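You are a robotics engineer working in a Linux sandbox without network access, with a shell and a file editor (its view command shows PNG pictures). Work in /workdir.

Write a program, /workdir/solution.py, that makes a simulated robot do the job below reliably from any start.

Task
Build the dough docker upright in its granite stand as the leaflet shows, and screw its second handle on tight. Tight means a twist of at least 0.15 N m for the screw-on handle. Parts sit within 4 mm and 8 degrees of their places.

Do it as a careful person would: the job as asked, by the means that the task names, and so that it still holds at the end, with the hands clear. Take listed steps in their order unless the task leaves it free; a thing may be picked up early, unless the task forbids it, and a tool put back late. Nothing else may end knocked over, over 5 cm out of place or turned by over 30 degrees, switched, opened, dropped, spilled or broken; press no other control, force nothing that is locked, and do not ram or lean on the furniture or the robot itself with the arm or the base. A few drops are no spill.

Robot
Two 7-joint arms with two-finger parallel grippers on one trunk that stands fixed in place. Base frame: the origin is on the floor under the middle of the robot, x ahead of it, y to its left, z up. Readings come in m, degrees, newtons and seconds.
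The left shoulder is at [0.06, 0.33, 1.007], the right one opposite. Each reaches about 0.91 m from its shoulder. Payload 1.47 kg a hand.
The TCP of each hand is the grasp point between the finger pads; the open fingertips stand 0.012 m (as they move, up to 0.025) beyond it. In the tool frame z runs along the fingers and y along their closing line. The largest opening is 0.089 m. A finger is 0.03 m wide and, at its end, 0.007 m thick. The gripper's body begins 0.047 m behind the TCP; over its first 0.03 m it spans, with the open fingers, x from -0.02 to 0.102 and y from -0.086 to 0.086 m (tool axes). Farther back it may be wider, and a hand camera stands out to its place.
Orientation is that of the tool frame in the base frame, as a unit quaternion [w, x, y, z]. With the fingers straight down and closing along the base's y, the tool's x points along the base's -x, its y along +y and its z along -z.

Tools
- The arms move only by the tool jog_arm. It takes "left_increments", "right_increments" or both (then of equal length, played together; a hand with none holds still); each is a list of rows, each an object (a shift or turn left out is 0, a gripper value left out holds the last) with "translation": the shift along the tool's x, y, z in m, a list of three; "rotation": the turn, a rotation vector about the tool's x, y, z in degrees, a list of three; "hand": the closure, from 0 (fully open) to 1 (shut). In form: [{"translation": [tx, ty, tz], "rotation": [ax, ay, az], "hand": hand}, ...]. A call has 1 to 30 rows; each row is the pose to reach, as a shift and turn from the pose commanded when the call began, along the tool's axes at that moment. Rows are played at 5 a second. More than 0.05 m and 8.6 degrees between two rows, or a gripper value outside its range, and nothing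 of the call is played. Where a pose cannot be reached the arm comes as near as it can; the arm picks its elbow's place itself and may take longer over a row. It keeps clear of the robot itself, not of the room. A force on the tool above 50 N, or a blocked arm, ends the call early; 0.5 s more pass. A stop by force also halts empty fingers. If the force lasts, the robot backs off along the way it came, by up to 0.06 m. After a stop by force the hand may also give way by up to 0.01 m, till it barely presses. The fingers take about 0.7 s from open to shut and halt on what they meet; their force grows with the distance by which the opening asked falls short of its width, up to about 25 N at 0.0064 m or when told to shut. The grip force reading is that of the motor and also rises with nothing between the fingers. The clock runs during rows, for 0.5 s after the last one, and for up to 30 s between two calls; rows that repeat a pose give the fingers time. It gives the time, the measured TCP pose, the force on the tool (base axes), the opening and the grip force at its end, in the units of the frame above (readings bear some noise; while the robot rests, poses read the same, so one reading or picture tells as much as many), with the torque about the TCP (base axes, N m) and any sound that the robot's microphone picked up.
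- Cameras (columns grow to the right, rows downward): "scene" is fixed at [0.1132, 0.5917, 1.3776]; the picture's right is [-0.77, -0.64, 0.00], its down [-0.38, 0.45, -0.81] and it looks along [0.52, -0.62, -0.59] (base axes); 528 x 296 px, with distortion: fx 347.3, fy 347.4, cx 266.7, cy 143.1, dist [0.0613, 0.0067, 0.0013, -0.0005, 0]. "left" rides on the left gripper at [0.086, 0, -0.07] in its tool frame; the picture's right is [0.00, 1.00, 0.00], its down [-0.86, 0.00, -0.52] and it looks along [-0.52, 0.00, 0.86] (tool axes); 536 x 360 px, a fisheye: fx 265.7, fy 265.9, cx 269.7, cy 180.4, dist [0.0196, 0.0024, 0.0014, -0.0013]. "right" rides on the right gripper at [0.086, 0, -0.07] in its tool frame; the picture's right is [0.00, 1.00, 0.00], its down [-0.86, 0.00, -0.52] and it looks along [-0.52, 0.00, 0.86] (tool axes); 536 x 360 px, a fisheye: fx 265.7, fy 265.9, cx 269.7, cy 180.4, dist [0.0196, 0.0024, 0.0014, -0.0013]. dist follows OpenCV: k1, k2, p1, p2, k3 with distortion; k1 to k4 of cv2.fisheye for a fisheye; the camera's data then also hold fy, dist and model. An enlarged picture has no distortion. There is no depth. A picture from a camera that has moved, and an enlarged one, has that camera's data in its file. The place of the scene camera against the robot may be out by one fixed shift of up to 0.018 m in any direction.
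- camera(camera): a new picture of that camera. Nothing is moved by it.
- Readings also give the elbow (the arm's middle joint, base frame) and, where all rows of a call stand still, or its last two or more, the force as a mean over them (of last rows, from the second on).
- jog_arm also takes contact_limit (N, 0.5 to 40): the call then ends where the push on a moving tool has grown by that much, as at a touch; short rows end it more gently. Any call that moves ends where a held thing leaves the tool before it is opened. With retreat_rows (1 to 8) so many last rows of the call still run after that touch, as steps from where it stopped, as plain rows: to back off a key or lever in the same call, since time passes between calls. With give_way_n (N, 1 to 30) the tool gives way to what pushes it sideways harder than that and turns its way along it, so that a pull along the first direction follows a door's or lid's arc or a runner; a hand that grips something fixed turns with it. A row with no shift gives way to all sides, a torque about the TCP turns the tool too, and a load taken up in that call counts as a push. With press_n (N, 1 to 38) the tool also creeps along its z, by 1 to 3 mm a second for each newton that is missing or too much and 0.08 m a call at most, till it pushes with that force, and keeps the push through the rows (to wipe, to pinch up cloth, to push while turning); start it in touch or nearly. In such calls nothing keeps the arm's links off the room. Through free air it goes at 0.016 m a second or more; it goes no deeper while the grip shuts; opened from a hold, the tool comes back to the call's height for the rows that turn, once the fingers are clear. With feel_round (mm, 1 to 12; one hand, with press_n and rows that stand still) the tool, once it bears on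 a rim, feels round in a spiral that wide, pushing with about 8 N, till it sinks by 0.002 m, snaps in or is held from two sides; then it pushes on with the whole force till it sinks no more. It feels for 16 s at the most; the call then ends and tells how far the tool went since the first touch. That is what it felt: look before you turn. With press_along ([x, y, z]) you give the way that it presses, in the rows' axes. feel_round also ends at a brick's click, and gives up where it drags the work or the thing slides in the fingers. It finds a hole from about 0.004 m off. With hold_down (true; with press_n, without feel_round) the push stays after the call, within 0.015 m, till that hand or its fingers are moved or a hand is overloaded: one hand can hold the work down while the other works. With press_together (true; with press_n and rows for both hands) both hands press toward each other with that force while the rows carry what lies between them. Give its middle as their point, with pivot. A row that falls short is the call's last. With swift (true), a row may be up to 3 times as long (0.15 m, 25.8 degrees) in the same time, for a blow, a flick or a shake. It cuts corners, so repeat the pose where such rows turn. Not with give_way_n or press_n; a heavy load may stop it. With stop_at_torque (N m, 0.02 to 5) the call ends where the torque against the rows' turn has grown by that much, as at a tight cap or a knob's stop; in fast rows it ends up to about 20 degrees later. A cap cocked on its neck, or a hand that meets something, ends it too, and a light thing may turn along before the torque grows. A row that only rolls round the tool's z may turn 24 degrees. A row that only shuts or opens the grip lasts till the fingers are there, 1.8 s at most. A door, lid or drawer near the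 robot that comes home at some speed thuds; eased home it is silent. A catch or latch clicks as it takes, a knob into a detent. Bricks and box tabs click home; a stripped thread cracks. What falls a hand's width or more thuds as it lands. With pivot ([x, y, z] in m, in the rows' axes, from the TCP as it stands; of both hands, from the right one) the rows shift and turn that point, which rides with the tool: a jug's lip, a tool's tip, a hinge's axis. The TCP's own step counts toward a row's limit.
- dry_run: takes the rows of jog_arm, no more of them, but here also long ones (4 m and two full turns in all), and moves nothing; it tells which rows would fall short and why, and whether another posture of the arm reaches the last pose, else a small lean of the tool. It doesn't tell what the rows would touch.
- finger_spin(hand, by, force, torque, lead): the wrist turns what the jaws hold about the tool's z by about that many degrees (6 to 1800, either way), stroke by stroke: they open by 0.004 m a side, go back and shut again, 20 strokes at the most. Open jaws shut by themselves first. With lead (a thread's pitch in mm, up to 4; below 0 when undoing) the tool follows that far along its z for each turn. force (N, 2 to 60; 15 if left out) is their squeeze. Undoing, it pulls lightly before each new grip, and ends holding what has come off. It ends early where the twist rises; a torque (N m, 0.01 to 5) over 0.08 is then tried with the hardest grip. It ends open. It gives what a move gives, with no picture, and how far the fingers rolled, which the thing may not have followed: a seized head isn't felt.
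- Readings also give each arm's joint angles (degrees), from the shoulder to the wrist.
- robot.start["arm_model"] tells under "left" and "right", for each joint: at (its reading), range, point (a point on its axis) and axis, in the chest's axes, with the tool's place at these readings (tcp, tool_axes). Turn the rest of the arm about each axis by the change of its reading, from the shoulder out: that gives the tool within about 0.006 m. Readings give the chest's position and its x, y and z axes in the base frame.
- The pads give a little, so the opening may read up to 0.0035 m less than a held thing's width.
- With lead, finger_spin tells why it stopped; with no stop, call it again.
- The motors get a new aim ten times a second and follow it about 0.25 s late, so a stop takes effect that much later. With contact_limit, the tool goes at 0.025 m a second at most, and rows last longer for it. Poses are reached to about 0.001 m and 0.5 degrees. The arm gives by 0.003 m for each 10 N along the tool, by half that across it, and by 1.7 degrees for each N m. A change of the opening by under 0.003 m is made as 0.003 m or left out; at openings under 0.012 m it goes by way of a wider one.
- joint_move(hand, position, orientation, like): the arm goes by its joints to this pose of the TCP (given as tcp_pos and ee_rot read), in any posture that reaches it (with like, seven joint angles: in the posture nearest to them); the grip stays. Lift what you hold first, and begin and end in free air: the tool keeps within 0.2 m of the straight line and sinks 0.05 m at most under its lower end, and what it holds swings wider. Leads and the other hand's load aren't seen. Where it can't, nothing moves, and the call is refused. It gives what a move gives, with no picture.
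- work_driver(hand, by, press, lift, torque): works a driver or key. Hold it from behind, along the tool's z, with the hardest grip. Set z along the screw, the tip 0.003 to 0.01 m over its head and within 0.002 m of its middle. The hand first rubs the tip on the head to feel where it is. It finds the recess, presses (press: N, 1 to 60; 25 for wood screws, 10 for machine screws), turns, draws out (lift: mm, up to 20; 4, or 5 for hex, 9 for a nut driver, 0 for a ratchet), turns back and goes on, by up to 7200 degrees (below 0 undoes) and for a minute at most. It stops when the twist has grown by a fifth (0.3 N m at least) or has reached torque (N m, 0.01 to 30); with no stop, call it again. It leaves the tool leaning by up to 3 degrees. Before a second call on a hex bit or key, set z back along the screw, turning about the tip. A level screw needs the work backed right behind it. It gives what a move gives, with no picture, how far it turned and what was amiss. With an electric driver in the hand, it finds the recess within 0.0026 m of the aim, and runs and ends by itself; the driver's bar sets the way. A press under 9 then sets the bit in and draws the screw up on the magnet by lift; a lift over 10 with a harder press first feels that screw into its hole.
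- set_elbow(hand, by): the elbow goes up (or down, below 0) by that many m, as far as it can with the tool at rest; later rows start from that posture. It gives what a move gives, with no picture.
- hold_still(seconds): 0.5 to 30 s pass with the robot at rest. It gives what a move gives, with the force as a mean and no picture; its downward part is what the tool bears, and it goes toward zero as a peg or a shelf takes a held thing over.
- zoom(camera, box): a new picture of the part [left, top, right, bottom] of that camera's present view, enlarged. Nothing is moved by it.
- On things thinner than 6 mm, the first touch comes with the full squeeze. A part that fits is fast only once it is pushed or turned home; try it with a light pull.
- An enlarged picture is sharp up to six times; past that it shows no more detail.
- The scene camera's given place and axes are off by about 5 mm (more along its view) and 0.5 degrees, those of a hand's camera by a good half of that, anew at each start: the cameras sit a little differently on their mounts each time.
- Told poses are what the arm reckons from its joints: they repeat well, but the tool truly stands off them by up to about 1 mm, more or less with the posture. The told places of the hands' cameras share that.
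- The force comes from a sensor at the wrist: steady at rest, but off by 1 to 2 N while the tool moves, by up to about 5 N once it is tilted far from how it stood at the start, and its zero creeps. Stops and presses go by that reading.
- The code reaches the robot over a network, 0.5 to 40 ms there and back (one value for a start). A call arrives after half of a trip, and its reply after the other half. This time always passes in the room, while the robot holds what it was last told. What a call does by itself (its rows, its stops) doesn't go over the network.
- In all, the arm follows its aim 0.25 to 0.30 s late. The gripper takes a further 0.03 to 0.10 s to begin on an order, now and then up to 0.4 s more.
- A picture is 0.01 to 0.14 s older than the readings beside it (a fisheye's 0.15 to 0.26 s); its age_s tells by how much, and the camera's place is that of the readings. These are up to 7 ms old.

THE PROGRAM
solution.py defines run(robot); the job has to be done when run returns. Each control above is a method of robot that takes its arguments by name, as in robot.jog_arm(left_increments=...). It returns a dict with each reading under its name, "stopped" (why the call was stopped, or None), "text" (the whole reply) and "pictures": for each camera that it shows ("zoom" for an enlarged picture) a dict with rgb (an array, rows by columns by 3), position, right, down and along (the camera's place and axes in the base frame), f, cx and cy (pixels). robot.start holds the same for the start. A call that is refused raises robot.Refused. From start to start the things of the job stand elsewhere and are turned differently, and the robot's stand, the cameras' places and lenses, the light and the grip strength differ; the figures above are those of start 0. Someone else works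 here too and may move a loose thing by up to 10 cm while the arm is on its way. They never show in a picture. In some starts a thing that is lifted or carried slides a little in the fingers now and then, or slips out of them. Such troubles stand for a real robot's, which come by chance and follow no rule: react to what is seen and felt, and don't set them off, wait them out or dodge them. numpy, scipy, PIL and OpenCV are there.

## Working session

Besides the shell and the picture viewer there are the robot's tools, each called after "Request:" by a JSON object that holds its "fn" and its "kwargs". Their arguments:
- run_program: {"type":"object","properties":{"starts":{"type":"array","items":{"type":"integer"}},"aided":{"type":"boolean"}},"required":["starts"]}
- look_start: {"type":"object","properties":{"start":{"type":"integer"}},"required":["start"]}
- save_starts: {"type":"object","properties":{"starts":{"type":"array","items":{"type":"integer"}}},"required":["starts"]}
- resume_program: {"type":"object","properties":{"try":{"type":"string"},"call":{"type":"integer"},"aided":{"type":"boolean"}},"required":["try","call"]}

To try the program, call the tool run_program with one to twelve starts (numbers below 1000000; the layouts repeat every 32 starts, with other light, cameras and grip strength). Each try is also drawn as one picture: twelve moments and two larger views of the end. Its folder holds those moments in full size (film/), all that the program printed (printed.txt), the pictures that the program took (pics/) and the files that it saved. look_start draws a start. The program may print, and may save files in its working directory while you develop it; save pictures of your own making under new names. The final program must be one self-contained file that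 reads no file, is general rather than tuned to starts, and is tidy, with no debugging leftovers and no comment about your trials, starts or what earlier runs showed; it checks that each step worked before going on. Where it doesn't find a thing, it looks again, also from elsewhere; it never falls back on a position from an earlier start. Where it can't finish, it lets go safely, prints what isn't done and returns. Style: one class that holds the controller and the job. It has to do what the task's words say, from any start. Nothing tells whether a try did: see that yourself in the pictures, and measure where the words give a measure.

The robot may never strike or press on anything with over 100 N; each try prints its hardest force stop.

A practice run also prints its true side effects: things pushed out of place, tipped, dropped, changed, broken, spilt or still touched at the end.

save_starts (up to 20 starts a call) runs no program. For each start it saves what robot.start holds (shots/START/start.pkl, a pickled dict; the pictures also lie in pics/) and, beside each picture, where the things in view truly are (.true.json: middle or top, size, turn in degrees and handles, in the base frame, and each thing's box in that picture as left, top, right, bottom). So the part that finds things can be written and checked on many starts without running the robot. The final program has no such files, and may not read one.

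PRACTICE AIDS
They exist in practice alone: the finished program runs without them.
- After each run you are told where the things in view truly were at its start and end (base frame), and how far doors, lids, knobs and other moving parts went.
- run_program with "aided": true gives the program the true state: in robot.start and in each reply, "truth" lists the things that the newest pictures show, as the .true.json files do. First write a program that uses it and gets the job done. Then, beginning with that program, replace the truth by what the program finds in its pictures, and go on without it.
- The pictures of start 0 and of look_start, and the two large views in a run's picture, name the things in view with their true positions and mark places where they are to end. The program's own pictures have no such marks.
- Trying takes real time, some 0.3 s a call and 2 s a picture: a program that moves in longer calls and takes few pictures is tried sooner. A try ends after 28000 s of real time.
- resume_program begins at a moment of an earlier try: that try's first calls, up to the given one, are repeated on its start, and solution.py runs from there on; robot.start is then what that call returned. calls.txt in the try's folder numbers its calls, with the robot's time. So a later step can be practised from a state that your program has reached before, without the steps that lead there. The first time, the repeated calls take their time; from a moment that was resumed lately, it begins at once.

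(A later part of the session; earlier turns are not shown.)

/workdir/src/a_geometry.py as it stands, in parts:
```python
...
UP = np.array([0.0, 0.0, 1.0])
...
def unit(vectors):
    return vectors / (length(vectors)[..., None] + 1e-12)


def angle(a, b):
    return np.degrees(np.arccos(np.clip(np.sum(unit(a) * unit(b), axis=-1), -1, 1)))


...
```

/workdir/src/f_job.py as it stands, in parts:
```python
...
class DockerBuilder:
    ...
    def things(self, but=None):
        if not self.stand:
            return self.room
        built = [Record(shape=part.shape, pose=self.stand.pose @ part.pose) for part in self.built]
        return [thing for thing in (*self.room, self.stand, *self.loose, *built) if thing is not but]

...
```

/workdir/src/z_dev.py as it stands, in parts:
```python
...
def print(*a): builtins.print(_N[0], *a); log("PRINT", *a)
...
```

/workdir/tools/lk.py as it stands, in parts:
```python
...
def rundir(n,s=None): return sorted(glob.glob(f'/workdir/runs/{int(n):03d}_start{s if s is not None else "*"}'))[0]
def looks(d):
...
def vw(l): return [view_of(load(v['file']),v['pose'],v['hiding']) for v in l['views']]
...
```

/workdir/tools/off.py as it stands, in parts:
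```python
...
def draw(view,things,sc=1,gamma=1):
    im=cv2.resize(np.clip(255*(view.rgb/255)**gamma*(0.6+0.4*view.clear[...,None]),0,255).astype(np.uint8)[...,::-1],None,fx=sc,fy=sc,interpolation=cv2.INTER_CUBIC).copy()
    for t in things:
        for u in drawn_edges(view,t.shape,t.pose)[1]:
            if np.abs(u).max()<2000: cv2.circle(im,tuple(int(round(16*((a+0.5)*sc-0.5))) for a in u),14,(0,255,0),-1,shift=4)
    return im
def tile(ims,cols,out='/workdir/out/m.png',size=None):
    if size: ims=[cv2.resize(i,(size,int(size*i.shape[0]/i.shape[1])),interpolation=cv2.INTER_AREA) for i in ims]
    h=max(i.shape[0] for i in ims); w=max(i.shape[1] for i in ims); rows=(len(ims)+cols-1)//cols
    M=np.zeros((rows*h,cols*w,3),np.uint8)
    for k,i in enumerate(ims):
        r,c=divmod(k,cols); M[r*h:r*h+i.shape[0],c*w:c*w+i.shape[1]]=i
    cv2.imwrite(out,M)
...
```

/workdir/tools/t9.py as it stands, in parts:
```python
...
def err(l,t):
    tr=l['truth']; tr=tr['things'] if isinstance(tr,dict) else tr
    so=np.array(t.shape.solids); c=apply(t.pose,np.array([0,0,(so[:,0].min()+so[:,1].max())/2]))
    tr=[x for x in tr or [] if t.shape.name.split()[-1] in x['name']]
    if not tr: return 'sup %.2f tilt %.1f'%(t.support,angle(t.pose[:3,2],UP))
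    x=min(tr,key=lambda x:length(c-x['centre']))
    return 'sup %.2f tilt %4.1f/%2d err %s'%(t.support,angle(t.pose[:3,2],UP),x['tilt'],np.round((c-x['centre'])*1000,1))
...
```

```bash
cd /workdir && awk '/^10[5-9] /{p=1} /^130 /{exit} p' runs/019_start15/log.txt | grep -v "hold_still\|scene_in" | cut -c1-200; python tools/lk.py 19.15 112 118 121 125 160 164; grep -h "level_fit" runs/01[89]_*/log.txt | awk '{n=$2; for(i=1;i<=NF;i++) if($i=="sup") s=$(i+1); a[n]=a[n]" "s} END{for(k in a) print k, a[k]}' | cut -c1-1200
```

```text
105 jog_arm l {'n': 1, 'hand': 0.21} t 171.7 [0.6902, 0.2991, 0.832] q [6, 33, -1, 98, -16, 39, 56] w 0.0697 F [-0.1, -0.1, 0.2] Tz -0.01 
106 jog_arm l {'n': 2} t 172.6 [0.6964, 0.3045, 0.8029] q [6, 36, -1, 97, -16, 37, 57] w 0.0697 F [-0.1, -0.5, 0.2] Tz 0.01 
107 jog_arm l {'contact_limit': 5, 'n': 8} t 174.8 [0.703, 0.3098, 0.7746] q [5, 40, -2, 96, -16, 34, 57] w 0.0697 F [-0.3, -0.1, 0.1] Tz -0.01 
108 jog_arm l {'n': 1, 'hand': 1.0} t 176.3 [0.7031, 0.3087, 0.7736] q [6, 41, -2, 96, -16, 34, 57] w 0.0543 F [-0.1, -0.3, 0.1] Tz 0.0 
109 jog_arm l {'n': 2} t 177.4 [0.699, 0.3058, 0.8338] q [6, 34, -1, 96, -15, 40, 55] w 0.0543 F [-0.2, -0.3, -0.2] Tz 0.0 
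  > plan_delivery final True cost 0.12 place [0.7282 0.0246 0.8985] q [26. 33. -0. 72. -3. 61. 11.] cpu 0.2
110 joint_move l {'like': [25.91, 32.73, -0.0, 71.63, -2.95, 60.88, 11.08]} t 179.8 [0.6846, 0.0367, 0.9963] q [26, 33, 0, 71, -3, 61, 11] w 0.0543 F [-0.3, -0.5, -0.3] Tz 0.02 
112 zoom left {'box': [145, 72, 390, 317]}
    in_fingers spiked wheel [0.6848 0.037  0.9752] sup 0.69 tilt 0.3 hd -60.5 ERR [-0.2  0.   0.2] T1 Y-61.0
    level_fit spiked wheel [0.7286 0.0247 0.827 ] sup 0.62 tilt 0.0 hd 1.3 ERR [-0.4 -0.3  0. ] T0 Y31.0
113 jog_arm l {'n': 2} t 182.2 [0.7286, 0.0244, 0.9953] q [25, 46, 0, 50, -3, 68, 10] w 0.0543 F [0.0, -0.6, -0.3] Tz 0.02 
114 jog_arm l {'contact_limit': 4, 'n': 19} t 186.5 [0.7281, 0.0247, 0.9236] q [25, 46, 0, 63, -3, 56, 10] w 0.0543 F [0.0, -0.5, 0.2] Tz 0.03 
115 jog_arm l {'n': 1, 'hand': 0.21} t 187.4 [0.7281, 0.0247, 0.9236] q [25, 46, 0, 63, -3, 56, 10] w 0.0703 F [-0.2, -0.4, 0.0] Tz 0.03 
116 jog_arm l {'n': 2} t 188.5 [0.7134, 0.029, 0.9813] q [25, 40, 0, 62, -3, 63, 10] w 0.0703 F [0.2, -0.9, 0.2] Tz 0.02 
118 zoom left {'box': [210, 105, 324, 218]}
    level_fit spiked wheel [0.7287 0.0251 0.845 ] sup 0.35 tilt 0.0 hd 7.0 ERR [-0.3  0.1  0. ] T0 Y-56.0
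119 jog_arm l {'n': 1, 'hand': 0.0} t 190.8 [0.7134, 0.0293, 0.9813] q [25, 40, 0, 62, -3, 63, 10] w 0.0888 F [0.1, -0.3, 0.1] Tz 0.01 
120 joint_move l {'like': [24.11, 45.32, 0.0, 54.72, 1.68, 65.04, -6.42]} t 192.3 [0.727, 0.0254, 0.9735] q [24, 46, 0, 54, 1, 65, -6] w 0.0888 F [-0.3, -0.3, 0.2] Tz 0.02 
122 zoom left {'box': [210, 121, 325, 236]}
    level_fit spiked wheel [0.7305 0.0239 0.845 ] sup 0.30 tilt 0.0 hd 8.1 ERR [ 1.5 -1.1 -0. ] T0 Y-56.0
123 joint_move l {'like': [26.6, 47.58, -0.0, 50.49, -7.15, 68.59, 28.41]} t 195.6 [0.7269, 0.0245, 0.9726] q [27, 48, 0, 50, -7, 69, 29] w 0.0888 F [-0.3, -0.5, 0.0] Tz 0.02 
125 zoom left {'box': [211, 120, 326, 236]}
    level_fit spiked wheel [0.7293 0.0254 0.845 ] sup 0.40 tilt 0.0 hd -2.1 ERR [0.3 0.4 0. ] T0 Y-56.0
PRINT spiked wheel: it isn't in its place
126 jog_arm l {'n': 2} t 197.6 [0.7112, 0.0243, 1.0307] q [27, 45, 0, 45, -7, 76, 28] w 0.0888 F [-0.5, -0.1, 0.4] Tz 0.01 
127 joint_move l {'like': [-1.44, -10.6, 0.0, 119.21, 0.45, 56.38, -1.67]} t 200.2 [0.544, 0.3411, 1.05] q [-2, -11, 0, 119, 1, 56, -2] w 0.0888 F [0.0, -0.5, 0.2] Tz 0.02 
129 camera left {}
red  0.59 0.59 0.64 0.67 0.66 0.71 0.59 0.61 0.63 0.68 0.68 0.76 0.58 0.61 0.64 0.65 0.67 0.70 0.55 0.64 0.57 0.62 0.64 0.72 0.61 0.64 0.63 0.64 0.65 0.68 0.71
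axle  0.56 0.65 0.62 0.52 0.61 0.61 0.62 0.68 0.70 0.64 0.68 0.61
steel  0.71 0.64 0.67 0.73 0.79
spiked  0.67 0.75 0.70 0.67 0.73 0.74 0.68 0.76 0.76 0.73 0.75 0.75 0.70 0.78 0.74 0.73 0.75 0.78 0.68 0.76 0.70 0.71 0.75 0.75 0.53 0.77 0.74 0.72 0.76 0.75 0.73 0.77 0.75 0.74 0.78 0.73 0.73 0.78 0.75 0.76 0.74 0.64 0.64 0.66 0.74 0.63 0.67 0.74 0.68 0.71 0.66 0.67 0.74 0.74 0.67 0.73 0.72 0.68 0.74 0.71 0.74 0.73 0.72 0.71 0.72 0.75 0.72 0.77 0.77 0.72 0.70 0.80 0.71 0.73 0.81 0.70 0.69 0.73 0.74 0.70 0.76 0.73 0.73 0.82 0.65 0.69 0.62 0.35 0.30 0.40 0.40 0.31 0.40 0.42 0.28 0.28 0.26 0.68 0.72 0.70 0.48 0.74 0.74 0.70 0.78 0.80 0.35 0.67 0.36 0.75 0.80 0.71 0.78 0.75 0.73 0.77 0.75 0.71 0.76
granite  0.83 0.00 0.36 0.86 0.61 0.60 0.61 0.60 0.61 0.84 0.80 0.80 0.81 0.81 0.77 0.80 0.79 0.79 0.83 0.85 0.80 0.80 0.80 0.76 0.79 0.81 0.79 0.81 0.82 0.59 0.57 0.57 0.59 0.57 0.57 0.58 0.88
screw-on  0.76 0.79 0.76 0.91
```

View /workdir/out/m.png

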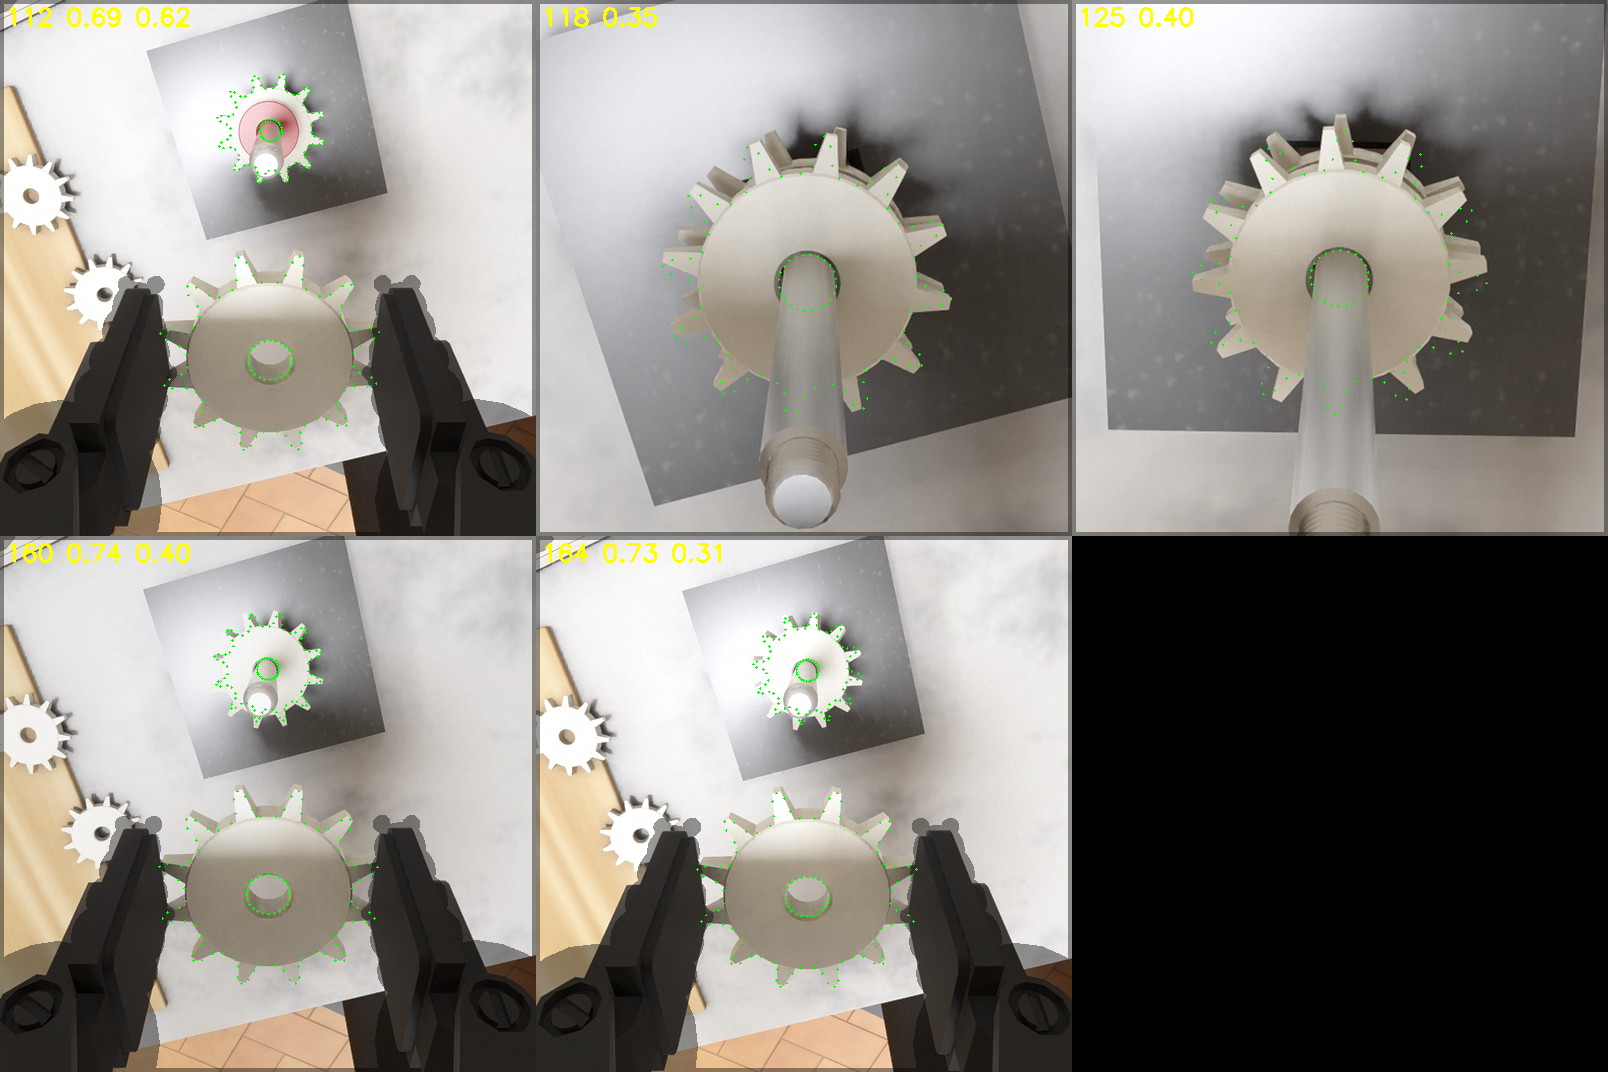

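```bash
cd /workdir && for s in 10 11; do echo == $s; grep -B14 "level_fit screw-on" runs/019_start$s/log.txt | head -0; tail -32 runs/019_start$s/log.txt | cut -c1-175 | grep -v "hold_still\|zoom"; done; grep "sound\|heard\|crack" runs/01[89]*/log.txt | cut -c1-60,150-330 | head
```

```text
== 10
514 jog_arm l {'n': 13} t 861.6 [0.6095, -0.0481, 1.0175] q [35, 33, 1, 66, -4, 72, 22] w 0.05 F [-0.4, 0.1, -0.4] Tz 0.0 
515 jog_arm l {'n': 1, 'hand': 1.0} t 862.8 [0.609, -0.0479, 1.0172] q [35, 32, 1, 67, -4, 72, 22] w 0.026 F [-0.1, 0.5, -0.4] Tz -0.01 
516 jog_arm l {'stop_at_torque': 0.12, 'n': 13} t 866.1 [0.6104, -0.0481, 1.017] q [22, 44, 19, 48, -4, 86, -69] w 0.026 F [-1.5, 0.6, 0.1] Tz 0.02 
  > turn_down twist 0.02 cpu 0.0
517 jog_arm l {'n': 1, 'hand': 0.44} t 867.1 [0.6116, -0.0487, 1.0165] q [22, 44, 19, 48, -4, 86, -69] w 0.05 F [0.2, 0.2, -0.6] Tz -0.01 
518 jog_arm l {'n': 13} t 870.4 [0.609, -0.0481, 1.0173] q [34, 32, 2, 67, -4, 72, 22] w 0.05 F [0.5, 0.2, -0.6] Tz -0.02 
519 jog_arm l {'n': 1, 'hand': 1.0} t 871.6 [0.609, -0.0481, 1.0171] q [34, 32, 2, 67, -4, 72, 22] w 0.026 F [0.1, -0.2, -0.5] Tz 0.0 
520 jog_arm l {'stop_at_torque': 0.12, 'n': 13} t 874.9 [0.6101, -0.048, 1.0168] q [22, 44, 20, 49, -4, 86, -69] w 0.026 F [-1.2, 0.7, 2.2] Tz 0.0 
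  > turn_down twist 0.02 cpu 0.0
521 jog_arm l {'n': 1, 'hand': 0.44} t 875.8 [0.6113, -0.0483, 1.0162] q [22, 44, 20, 48, -4, 86, -69] w 0.05 F [0.2, 0.0, -1.0] Tz -0.01 
522 jog_arm l {'n': 13} t 879.2 [0.6089, -0.0485, 1.0161] q [34, 33, 2, 66, -5, 72, 22] w 0.05 F [0.6, 0.3, -0.5] Tz -0.01 
523 jog_arm l {'n': 1, 'hand': 1.0} t 880.4 [0.6091, -0.0485, 1.0166] q [34, 33, 2, 66, -5, 72, 22] w 0.026 F [0.5, 0.4, -0.6] Tz 0.0 
524 jog_arm l {'stop_at_torque': 0.12, 'n': 13} t 883.4 [0.6106, -0.0485, 1.0165] q [22, 40, 18, 56, -3, 81, -55] w 0.026 F [-0.2, 0.3, -0.2] Tz -0.04 STOP stopped in row 12 (
525 jog_arm l {'n': 1} t 884.2 [0.6083, -0.0479, 1.0164] q [21, 39, 19, 57, -3, 80, -58] w 0.026 F [-0.3, -0.3, 0.4] Tz 0.08 
526 jog_arm l {'n': 1} t 885.2 [0.6085, -0.0479, 1.0164] q [21, 40, 19, 55, -4, 82, -62] w 0.026 F [-0.7, -2.0, 1.5] Tz 0.19 
527 jog_arm l {'n': 1} t 885.9 [0.6085, -0.0479, 1.0164] q [21, 42, 20, 53, -4, 84, -65] w 0.026 F [-0.9, -1.3, 2.0] Tz 0.23 
528 jog_arm l {'n': 1} t 886.8 [0.6084, -0.0477, 1.0164] q [21, 43, 20, 51, -4, 85, -69] w 0.026 F [-0.5, -1.4, 1.5] Tz 0.26 
  > turn_down twist 0.27 cpu 0.1
529 jog_arm l {'n': 1, 'hand': 0.44} t 888.0 [0.6084, -0.0471, 1.0158] q [21, 43, 21, 51, -4, 85, -70] w 0.05 F [0.4, 0.2, -0.7] Tz -0.02 
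530 jog_arm l {'n': 13} t 891.3 [0.6065, -0.0468, 1.0152] q [33, 32, 3, 68, -5, 71, 21] w 0.05 F [0.2, 0.2, -0.7] Tz -0.01 
531 jog_arm l {'n': 1, 'hand': 1.0} t 892.5 [0.6065, -0.0469, 1.0155] q [33, 32, 3, 68, -5, 71, 21] w 0.026 F [0.3, 0.1, -0.7] Tz -0.01 
532 jog_arm l {'n': 1} t 893.2 [0.6066, -0.0467, 1.0155] q [32, 32, 4, 68, -5, 71, 18] w 0.026 F [0.0, -0.4, -0.3] Tz 0.3 
533 jog_arm l {'n': 1} t 894.0 [0.6069, -0.0467, 1.0155] q [32, 32, 5, 69, -4, 70, 14] w 0.0273 F [0.7, -1.0, -0.5] Tz 0.82 
  > turn_down twist 0.83 cpu 0.0
534 jog_arm l {'n': 1, 'hand': 0.44} t 895.2 [0.6068, -0.0467, 1.0156] q [32, 31, 5, 69, -4, 70, 13] w 0.05 F [0.4, 0.0, -0.8] Tz -0.01 
535 jog_arm l {'n': 2} t 896.3 [0.5971, -0.043, 1.075] q [32, 31, 5, 60, -5, 80, 13] w 0.05 F [0.1, 0.2, -0.4] Tz 0.0 
    level_fit screw-on handle [ 0.6064 -0.0473  0.9835] sup 0.76 tilt 0.0 hd -19.1 
  > persist ======== built 16 setbacks 0 screw-on handle cpu 21.8
538 joint_move l {'like': [-6.65, -26.33, -0.0, 121.56, 1.83, 69.89, -7.07]} t 900.0 [0.4596, 0.3703, 1.1191] q [-6, -26, 0, 122, 2, 70, -7] w 0.05 F [0.3, 0.3, -1.0] Tz -0.01
  > persist ======== built 16 setbacks 0 withdrawal cpu 0.6
== 11
519 jog_arm l {'n': 1, 'hand': 0.44} t 873.0 [0.7224, 0.0366, 1.0173] q [0, 42, 30, 63, 4, 60, -54] w 0.05 F [-0.8, -0.3, 0.7] Tz 0.02 
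520 jog_arm l {'n': 13} t 876.1 [0.7199, 0.0315, 1.0176] q [35, 36, -8, 67, -21, 58, 56] w 0.05 F [-0.7, 0.0, 0.8] Tz -0.04 
521 jog_arm l {'n': 1, 'hand': 1.0} t 877.3 [0.72, 0.0311, 1.0175] q [35, 36, -8, 67, -21, 58, 56] w 0.026 F [-0.5, -0.7, 1.1] Tz -0.01 
522 jog_arm l {'n': 1} t 878.0 [0.7198, 0.0313, 1.0175] q [34, 35, -6, 70, -20, 55, 52] w 0.026 F [-0.6, -0.5, 1.1] Tz -0.02 
523 jog_arm l {'n': 1} t 878.7 [0.7197, 0.031, 1.0174] q [33, 34, -5, 72, -20, 52, 48] w 0.026 F [-0.6, -0.1, 0.5] Tz -0.05 
524 jog_arm l {'n': 1} t 879.5 [0.7196, 0.0313, 1.0173] q [31, 32, -4, 74, -19, 49, 44] w 0.026 F [-0.7, -0.4, 0.7] Tz -0.01 
525 jog_arm l {'stop_at_torque': 0.12, 'n': 11} t 882.2 [0.7228, 0.0373, 1.0172] q [0, 42, 30, 63, 5, 60, -54] w 0.026 F [0.1, 0.0, 2.2] Tz 0.06 
  > turn_down twist 0.10 cpu 0.0
526 jog_arm l {'n': 1, 'hand': 0.44} t 883.1 [0.7219, 0.037, 1.0161] q [-1, 41, 30, 64, 5, 60, -54] w 0.05 F [-0.9, -0.1, 0.7] Tz 0.04 
527 jog_arm l {'n': 13} t 886.4 [0.7204, 0.0315, 1.0174] q [36, 37, -8, 67, -20, 58, 56] w 0.05 F [-0.7, -0.4, 0.6] Tz -0.02 
528 jog_arm l {'n': 1, 'hand': 1.0} t 887.5 [0.7205, 0.0313, 1.0164] q [36, 37, -8, 67, -20, 58, 56] w 0.026 F [-0.5, -0.4, 0.7] Tz -0.03 
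529 jog_arm l {'stop_at_torque': 0.12, 'n': 13} t 892.0 [0.7227, 0.0374, 1.0162] q [0, 41, 30, 63, 5, 60, -54] w 0.026 F [-0.2, -0.5, 0.8] Tz 0.08 
  > turn_down twist 0.10 cpu 0.0
530 jog_arm l {'n': 1, 'hand': 0.44} t 893.0 [0.7226, 0.0374, 1.0162] q [0, 41, 30, 64, 5, 60, -54] w 0.05 F [-0.8, -0.3, 0.6] Tz 0.05 
531 jog_arm l {'n': 13} t 896.2 [0.7202, 0.0313, 1.0164] q [36, 37, -9, 67, -20, 58, 56] w 0.05 F [-0.8, -0.3, 0.7] Tz -0.04 
532 jog_arm l {'n': 1, 'hand': 1.0} t 897.4 [0.7203, 0.0313, 1.0166] q [36, 37, -9, 67, -20, 58, 56] w 0.026 F [-0.7, -0.4, 0.9] Tz -0.05 
533 jog_arm l {'n': 1} t 898.1 [0.72, 0.0313, 1.0166] q [35, 35, -8, 70, -20, 55, 52] w 0.026 F [-0.7, -0.4, 1.0] Tz -0.01 
534 jog_arm l {'n': 1} t 898.8 [0.7197, 0.0318, 1.0165] q [33, 33, -6, 72, -19, 52, 48] w 0.026 F [-0.6, -0.9, 0.7] Tz -0.01 
535 jog_arm l {'n': 1} t 899.5 [0.7199, 0.0322, 1.0165] q [32, 32, -5, 74, -18, 49, 44] w 0.026 F [-0.5, -0.7, 0.8] Tz 0.0 
536 jog_arm l {'stop_at_torque': 0.12, 'n': 11} t 902.3 [0.7214, 0.0363, 1.0164] q [2, 35, 25, 73, 5, 50, -42] w 0.026 F [-0.5, -0.4, 0.7] Tz 0.02 STOP stopped in row 10 (left
537 jog_arm l {'n': 1} t 903.0 [0.7222, 0.0364, 1.0162] q [1, 37, 27, 71, 6, 52, -46] w 0.026 F [-0.1, 0.4, 3.0] Tz 0.23 
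538 jog_arm l {'n': 1} t 903.7 [0.7219, 0.0363, 1.0162] q [0, 38, 28, 68, 6, 55, -49] w 0.026 F [0.4, 0.2, 4.1] Tz 0.29 
539 jog_arm l {'n': 1} t 904.4 [0.7223, 0.0363, 1.0162] q [0, 40, 29, 65, 6, 58, -53] w 0.026 F [0.3, 0.1, 3.5] Tz 0.31 
  > turn_down twist 0.35 cpu 0.1
540 jog_arm l {'n': 1, 'hand': 0.44} t 905.6 [0.7221, 0.0349, 1.0139] q [0, 41, 29, 65, 6, 58, -54] w 0.05 F [-0.9, -0.1, 0.6] Tz 0.04 
541 jog_arm l {'n': 3} t 906.8 [0.712, 0.0646, 1.0661] q [-3, 36, 30, 64, 7, 64, -54] w 0.05 F [-0.9, 0.0, 0.7] Tz 0.03 
    level_fit screw-on handle [0.7251 0.0321 0.9835] sup 0.91 tilt 0.0 hd 20.3 
  > persist ======== built 16 setbacks 0 screw-on handle cpu 48.5
544 joint_move l {'like': [-6.6, -26.36, -0.0, 121.58, 1.82, 69.9, -7.04]} t 910.4 [0.4592, 0.3703, 1.1196] q [-6, -27, 0, 122, 2, 70, -7] w 0.05 F [-0.6, -0.2, 0.9] Tz -0.01 
  > persist ======== built 16 setbacks 0 withdrawal cpu 0.4
```

```bash
cd /workdir && awk '/built 15/{p=1} p' runs/019_start9/log.txt | grep "handle\|leaflet\|plan_pick\|contact_limit\|'hand': 1.0" | cut -c1-200; python tools/lk.py 19.9 handle
```

```text
    best_fit screw-on handle [ 0.9017 -0.1906  0.7535] sup 0.74 tilt 91.8 hd -46.8 
    settled screw-on handle [ 0.9016 -0.1906  0.7539] sup 0.74 tilt 91.4 hd -39.2 
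  > plan_pick None cpu 0.8
  > plan_pick None cpu 1.1
  > plan_pick None cpu 0.9
PRINT screw-on handle: no hand can take it where it lies
    scene_in leaflet [0.9858 0.0418 0.8739] sup 0.91 tilt 29.9 hd -8.6 
    scene_in screw-on handle [ 0.902 -0.191  0.754] sup 0.64 tilt 91.7 hd -89.2 
    best_fit screw-on handle [ 0.9016 -0.1905  0.7534] sup 0.75 tilt 92.0 hd -45.2 
    settled screw-on handle [ 0.9015 -0.1905  0.7541] sup 0.73 tilt 91.3 hd -32.3 
  > plan_pick None cpu 0.6
  > plan_pick None cpu 0.8
  > plan_pick None cpu 0.8
PRINT screw-on handle: no hand can take it where it lies
    scene_in leaflet [0.9862 0.0419 0.874 ] sup 0.91 tilt 30.0 hd -8.7 
    scene_in screw-on handle [ 0.9024 -0.1906  0.7546] sup 0.59 tilt 91.1 hd -95.4 
    best_fit screw-on handle [ 0.9016 -0.1911  0.7539] sup 0.71 tilt 89.5 hd -168.4 
    settled screw-on handle [ 0.9014 -0.1911  0.7542] sup 0.71 tilt 89.3 hd 179.1 
  > plan_pick None cpu 0.6
  > plan_pick None cpu 0.9
  > plan_pick None cpu 0.9
PRINT screw-on handle: no hand can take it where it lies
    scene_in leaflet [0.9864 0.0419 0.8734] sup 0.90 tilt 29.9 hd -8.5 
    scene_in screw-on handle [ 0.9027 -0.1911  0.7534] sup 0.64 tilt 92.4 hd -108.1 
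    scene_in screw-on handle [ 0.8839 -0.166   0.7805] sup 0.33 tilt 5.8 hd 75.1 
    best_fit screw-on handle [ 0.8868 -0.18    0.7804] sup 0.42 tilt 11.1 hd 44.8 
    settled screw-on handle [ 0.8856 -0.18    0.783 ] sup 0.24 tilt 0.0 hd 44.0 
PRINT screw-on handle: it isn't where it was seen
    scene_in leaflet [0.9864 0.0419 0.8739] sup 0.91 tilt 29.9 hd -8.7 
    scene_in screw-on handle [ 0.9026 -0.1912  0.754 ] sup 0.63 tilt 90.8 hd -14.8 
    scene_in screw-on handle [ 0.8823 -0.1668  0.7801] sup 0.33 tilt 6.1 hd 77.3 
    best_fit screw-on handle [ 0.9018 -0.1906  0.7537] sup 0.71 tilt 89.7 hd -159.1 
    settled screw-on handle [ 0.9015 -0.1906  0.754 ] sup 0.70 tilt 89.4 hd -175.9 
  > plan_pick None cpu 0.5
  > plan_pick None cpu 0.8
  > plan_pick None cpu 0.4
    best_fit screw-on handle [ 0.8809 -0.1694  0.7803] sup 0.56 tilt 16.2 hd 111.3 
    settled screw-on handle [ 0.8821 -0.1698  0.7772] sup 0.55 tilt 17.1 hd 112.4 
  > plan_pick screw-on handle w 0.026 right cost 1.95 tilt 50 at [0.     0.0113 0.0665] cpu 7.2
    best_fit screw-on handle [ 0.8742 -0.1736  0.7776] sup 0.52 tilt 23.3 hd 138.6 
    settled screw-on handle [ 0.8743 -0.1735  0.7774] sup 0.52 tilt 23.3 hd 138.4 
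566 jog_arm r {'contact_limit': 5, 'n': 8} t 933.7 [0.8561, -0.1858, 0.8023] q [-34, 100, 77, 69, -42, 7, -69] w 0.046 F [0.3, -0.7, -0.2] Tz 0.13 
567 jog_arm r {'n': 1, 'hand': 1.0} t 934.9 [0.8558, -0.1854, 0.8021] q [-34, 100, 77, 69, -42, 7, -69] w 0.0 F [0.4, -0.7, -0.3] Tz 0.14 
PRINT screw-on handle: the fingers didn't close on it
    scene_in leaflet [0.9864 0.0418 0.8741] sup 0.91 tilt 29.9 hd -8.8 
    scene_in screw-on handle [ 0.9022 -0.1907  0.7549] sup 0.60 tilt 91.2 hd -108.4 
    scene_in screw-on handle [ 0.899  -0.2016  0.7591] sup 0.33 tilt 84.9 hd -42.1 
    best_fit screw-on handle [ 0.902  -0.1909  0.754 ] sup 0.72 tilt 89.6 hd -169.1 
    settled screw-on handle [ 0.902  -0.1909  0.7541] sup 0.72 tilt 89.6 hd -169.8 
  > plan_pick None cpu 0.5
  > plan_pick None cpu 0.8
  > plan_pick None cpu 0.7
    best_fit screw-on handle [ 0.9006 -0.1909  0.7578] sup 0.47 tilt 90.4 hd 48.3 
    settled screw-on handle [ 0.8998 -0.1909  0.7615] sup 0.45 tilt 89.6 hd 30.7 
  > plan_pick None cpu 0.6
  > plan_pick None cpu 0.9
  > plan_pick None cpu 0.7
PRINT screw-on handle: no hand can take it where it lies
    scene_in leaflet [0.9863 0.0418 0.8738] sup 0.90 tilt 29.9 hd -8.6 
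    scene_in screw-on handle [ 0.9027 -0.1912  0.7535] sup 0.62 tilt 90.9 hd -104.1 
    scene_in screw-on handle [ 0.8845 -0.1669  0.7789] sup 0.33 tilt 3.7 hd 76.6 
    best_fit screw-on handle [ 0.8854 -0.1817  0.779 ] sup 0.43 tilt 9.5 hd 36.9 
    settled screw-on handle [ 0.8867 -0.1778  0.775 ] sup 0.28 tilt 0.0 hd 38.9 
PRINT screw-on handle: it isn't where it was seen
    scene_in leaflet [0.9863 0.0416 0.874 ] sup 0.90 tilt 29.9 hd -8.7 
    scene_in screw-on handle [ 0.9027 -0.1911  0.7541] sup 0.62 tilt 90.5 hd 0.0 
    scene_in screw-on handle [ 0.8869 -0.1676  0.7784] sup 0.35 tilt 3.1 hd 75.8 
    best_fit screw-on handle [ 0.8854 -0.1799  0.7784] sup 0.44 tilt 12.3 hd 44.0 
    settled screw-on handle [ 0.8865 -0.1774  0.775 ] sup 0.24 tilt 0.0 hd 43.2 
PRINT screw-on handle: it isn't where it was seen
    scene_in leaflet [0.9863 0.041  0.874 ] sup 0.91 tilt 29.9 hd -8.8 
    scene_in screw-on handle [ 0.9024 -0.1914  0.7548] sup 0.59 tilt 91.6 hd -105.4 
    scene_in screw-on handle [ 0.9053 -0.2112  0.7605] sup 0.36 tilt 80.9 hd 81.7 
    best_fit screw-on handle [ 0.9017 -0.1907  0.7532] sup 0.73 tilt 92.0 hd -47.3 
    settled screw-on handle [ 0.9015 -0.1906  0.754 ] sup 0.72 tilt 91.0 hd -29.7 
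  > plan_pick None cpu 0.4
  > plan_pick None cpu 0.7
  > plan_pick None cpu 0.7
    best_fit screw-on handle [ 0.8941 -0.1938  0.7583] sup 0.36 tilt 94.8 hd 21.5 
    settled screw-on handle [ 0.8987 -0.1901  0.7587] sup 0.47 tilt 93.7 hd 24.2 
  > plan_pick None cpu 0.5
  > plan_pick None cpu 0.8
  > plan_pick None cpu 0.7
PRINT screw-on handle: no hand can take it where it lies
    scene_in leaflet [0.9864 0.0417 0.8737] sup 0.91 tilt 29.9 hd -8.7 
    scene_in screw-on handle [ 0.9028 -0.191   0.7542] sup 0.62 tilt 91.4 hd -81.2 
    scene_in screw-on handle [ 0.8832 -0.1661  0.7807] sup 0.33 tilt 6.2 hd 78.4 
    best_fit screw-on handle [ 0.9019 -0.1908  0.7534] sup 0.68 tilt 91.2 hd -73.5 
    settled screw-on handle [ 0.9019 -0.1908  0.7536] sup 0.68 tilt 90.5 hd -111.7 
  > plan_pick None cpu 0.6
  > plan_pick None cpu 0.8
  > plan_pick None cpu 0.6
    best_fit screw-on handle [ 0.8857 -0.1553  0.781 ] sup 0.38 tilt 11.8 hd 82.1 
    settled screw-on handle [ 0.889  -0.1548  0.783 ] sup 0.22 tilt 0.0 hd 82.0 
PRINT screw-on handle: it isn't where it was seen
    scene_in leaflet [0.9866 0.0422 0.8739] sup 0.91 tilt 29.9 hd -8.7 
    scene_in screw-on handle [ 0.9029 -0.1907  0.7541] sup 0.64 tilt 91.3 hd -64.6 
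    scene_in screw-on handle [ 0.8849 -0.1662  0.7804] sup 0.33 tilt 3.3 hd 79.1 
    best_fit screw-on handle [ 0.8832 -0.1661  0.7799] sup 0.50 tilt 14.7 hd 77.2 
    settled screw-on handle [ 0.8815 -0.1665  0.783 ] sup 0.30 tilt 0.0 hd 77.8 
PRINT screw-on handle: it isn't where it was seen
    scene_in leaflet [0.9863 0.0417 0.8743] sup 0.89 tilt 30.0 hd -8.7 
    scene_in screw-on handle [ 0.9024 -0.1911  0.7546] sup 0.62 tilt 91.7 hd -80.9 
    scene_in screw-on handle [ 0.8866 -0.167   0.7787] sup 0.35 tilt 4.0 hd 74.8 
    best_fit screw-on handle [ 0.8857 -0.1821  0.7786] sup 0.43 tilt 9.3 hd 36.7 
    settled screw-on handle [ 0.887  -0.1786  0.775 ] sup 0.25 tilt 0.0 hd 37.3 
PRINT screw-on handle: it isn't where it was seen
PRINT Not done (gave up on the screw-on handle). Still to go on: screw-on handle.
PRINT Not done: the screw-on handle isn't screwed down tight.
```

```bash
cd /workdir && python tools/lk.py 19.9 460 485 509 && cp out/m.png out/m1.png && python - <<'EOF'
import cv2,glob,numpy as np
fs=sorted(glob.glob('/workdir/runs/019_start9/film/*')); print(fs)
EOF
```

```text
['/workdir/runs/019_start9/film/00_0s.png', '/workdir/runs/019_start9/film/01_51s.png', '/workdir/runs/019_start9/film/02_91s.png', '/workdir/runs/019_start9/film/03_147s.png', '/workdir/runs/019_start9/film/04_218s.png', '/workdir/runs/019_start9/film/05_304s.png', '/workdir/runs/019_start9/film/06_430s.png', '/workdir/runs/019_start9/film/07_593s.png', '/workdir/runs/019_start9/film/08_776s.png', '/workdir/runs/019_start9/film/09_963s.png', '/workdir/runs/019_start9/film/10_1125s.png', '/workdir/runs/019_start9/film/11_1251s.png']
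```

View /workdir/out/m1.png

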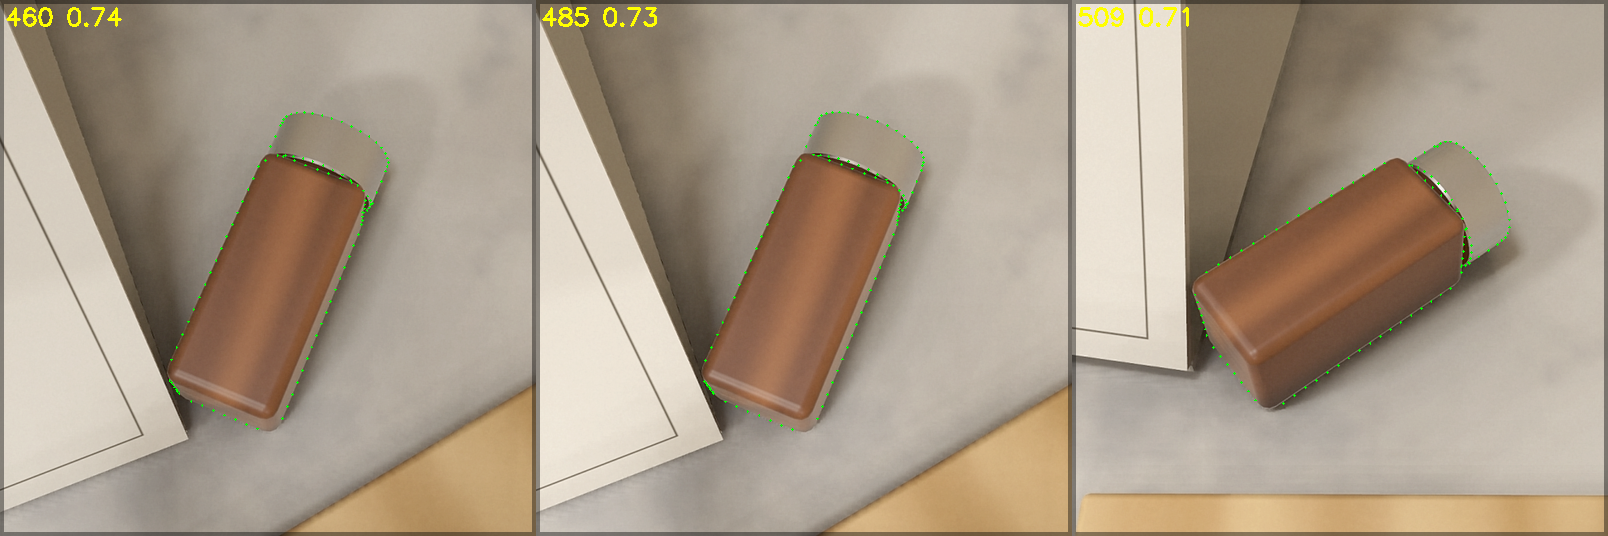

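```bash
cd /workdir && cat > tools/t10.py <<'EOF'
from t9 import *
ims=[]
for run in ('19.9','19.10','18.6'):
    L=looks(rundir(*run.split('.')))
    for l in L:
        if l['kind']=='settled' and l['found'][0][0]=='axle' and angle(l['found'][0][1][:3,2],UP)>10 and l['found'][0][2]>0.42:
            p=l['found'][0][1]; side=unit(np.cross(UP,p[:3,2])); roll=(np.degrees(np.arctan2(side@p[:3,1],side@p[:3,0]))+45)%90-45
            print(run,l['n'],'level side at roll %.1f'%roll,err(l,things(l)[0]))
            ims.append(draw(vw(l)[0],things(l)))
tile(ims,3)
EOF
python tools/t10.py
```

```text
19.9 33 level side at roll -17.4 sup 0.62 tilt 88.3/87 err [-0.3 -0.1  0.1]
19.9 36 level side at roll -20.9 sup 0.56 tilt 89.2/87 err [-0.5  2.7 -0.1]
19.10 33 level side at roll -1.2 sup 0.63 tilt 47.7/46 err [-0.3 -1.4  0.5]
19.10 36 level side at roll 0.7 sup 0.65 tilt 48.6/46 err [-0.3 -0.9 -0.4]
18.6 129 level side at roll 1.8 sup 0.45 tilt 46.3/46 err [ 0.6 -0.   1.1]
18.6 132 level side at roll -2.5 sup 0.58 tilt 46.2/46 err [ 0.  -0.9  1.3]
```

```bash
cd /workdir; ls; wc -l src/*
```

```text
lib0.py
old
out
pics
runs
shots
solution.py
src
start0
tools
  145 src/a_geometry.py
  146 src/b_shapes.py
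  279 src/c_vision.py
   86 src/d_arm.py
  157 src/e_plans.py
  503 src/f_job.py
   67 src/z_dev.py
 1383 total
```

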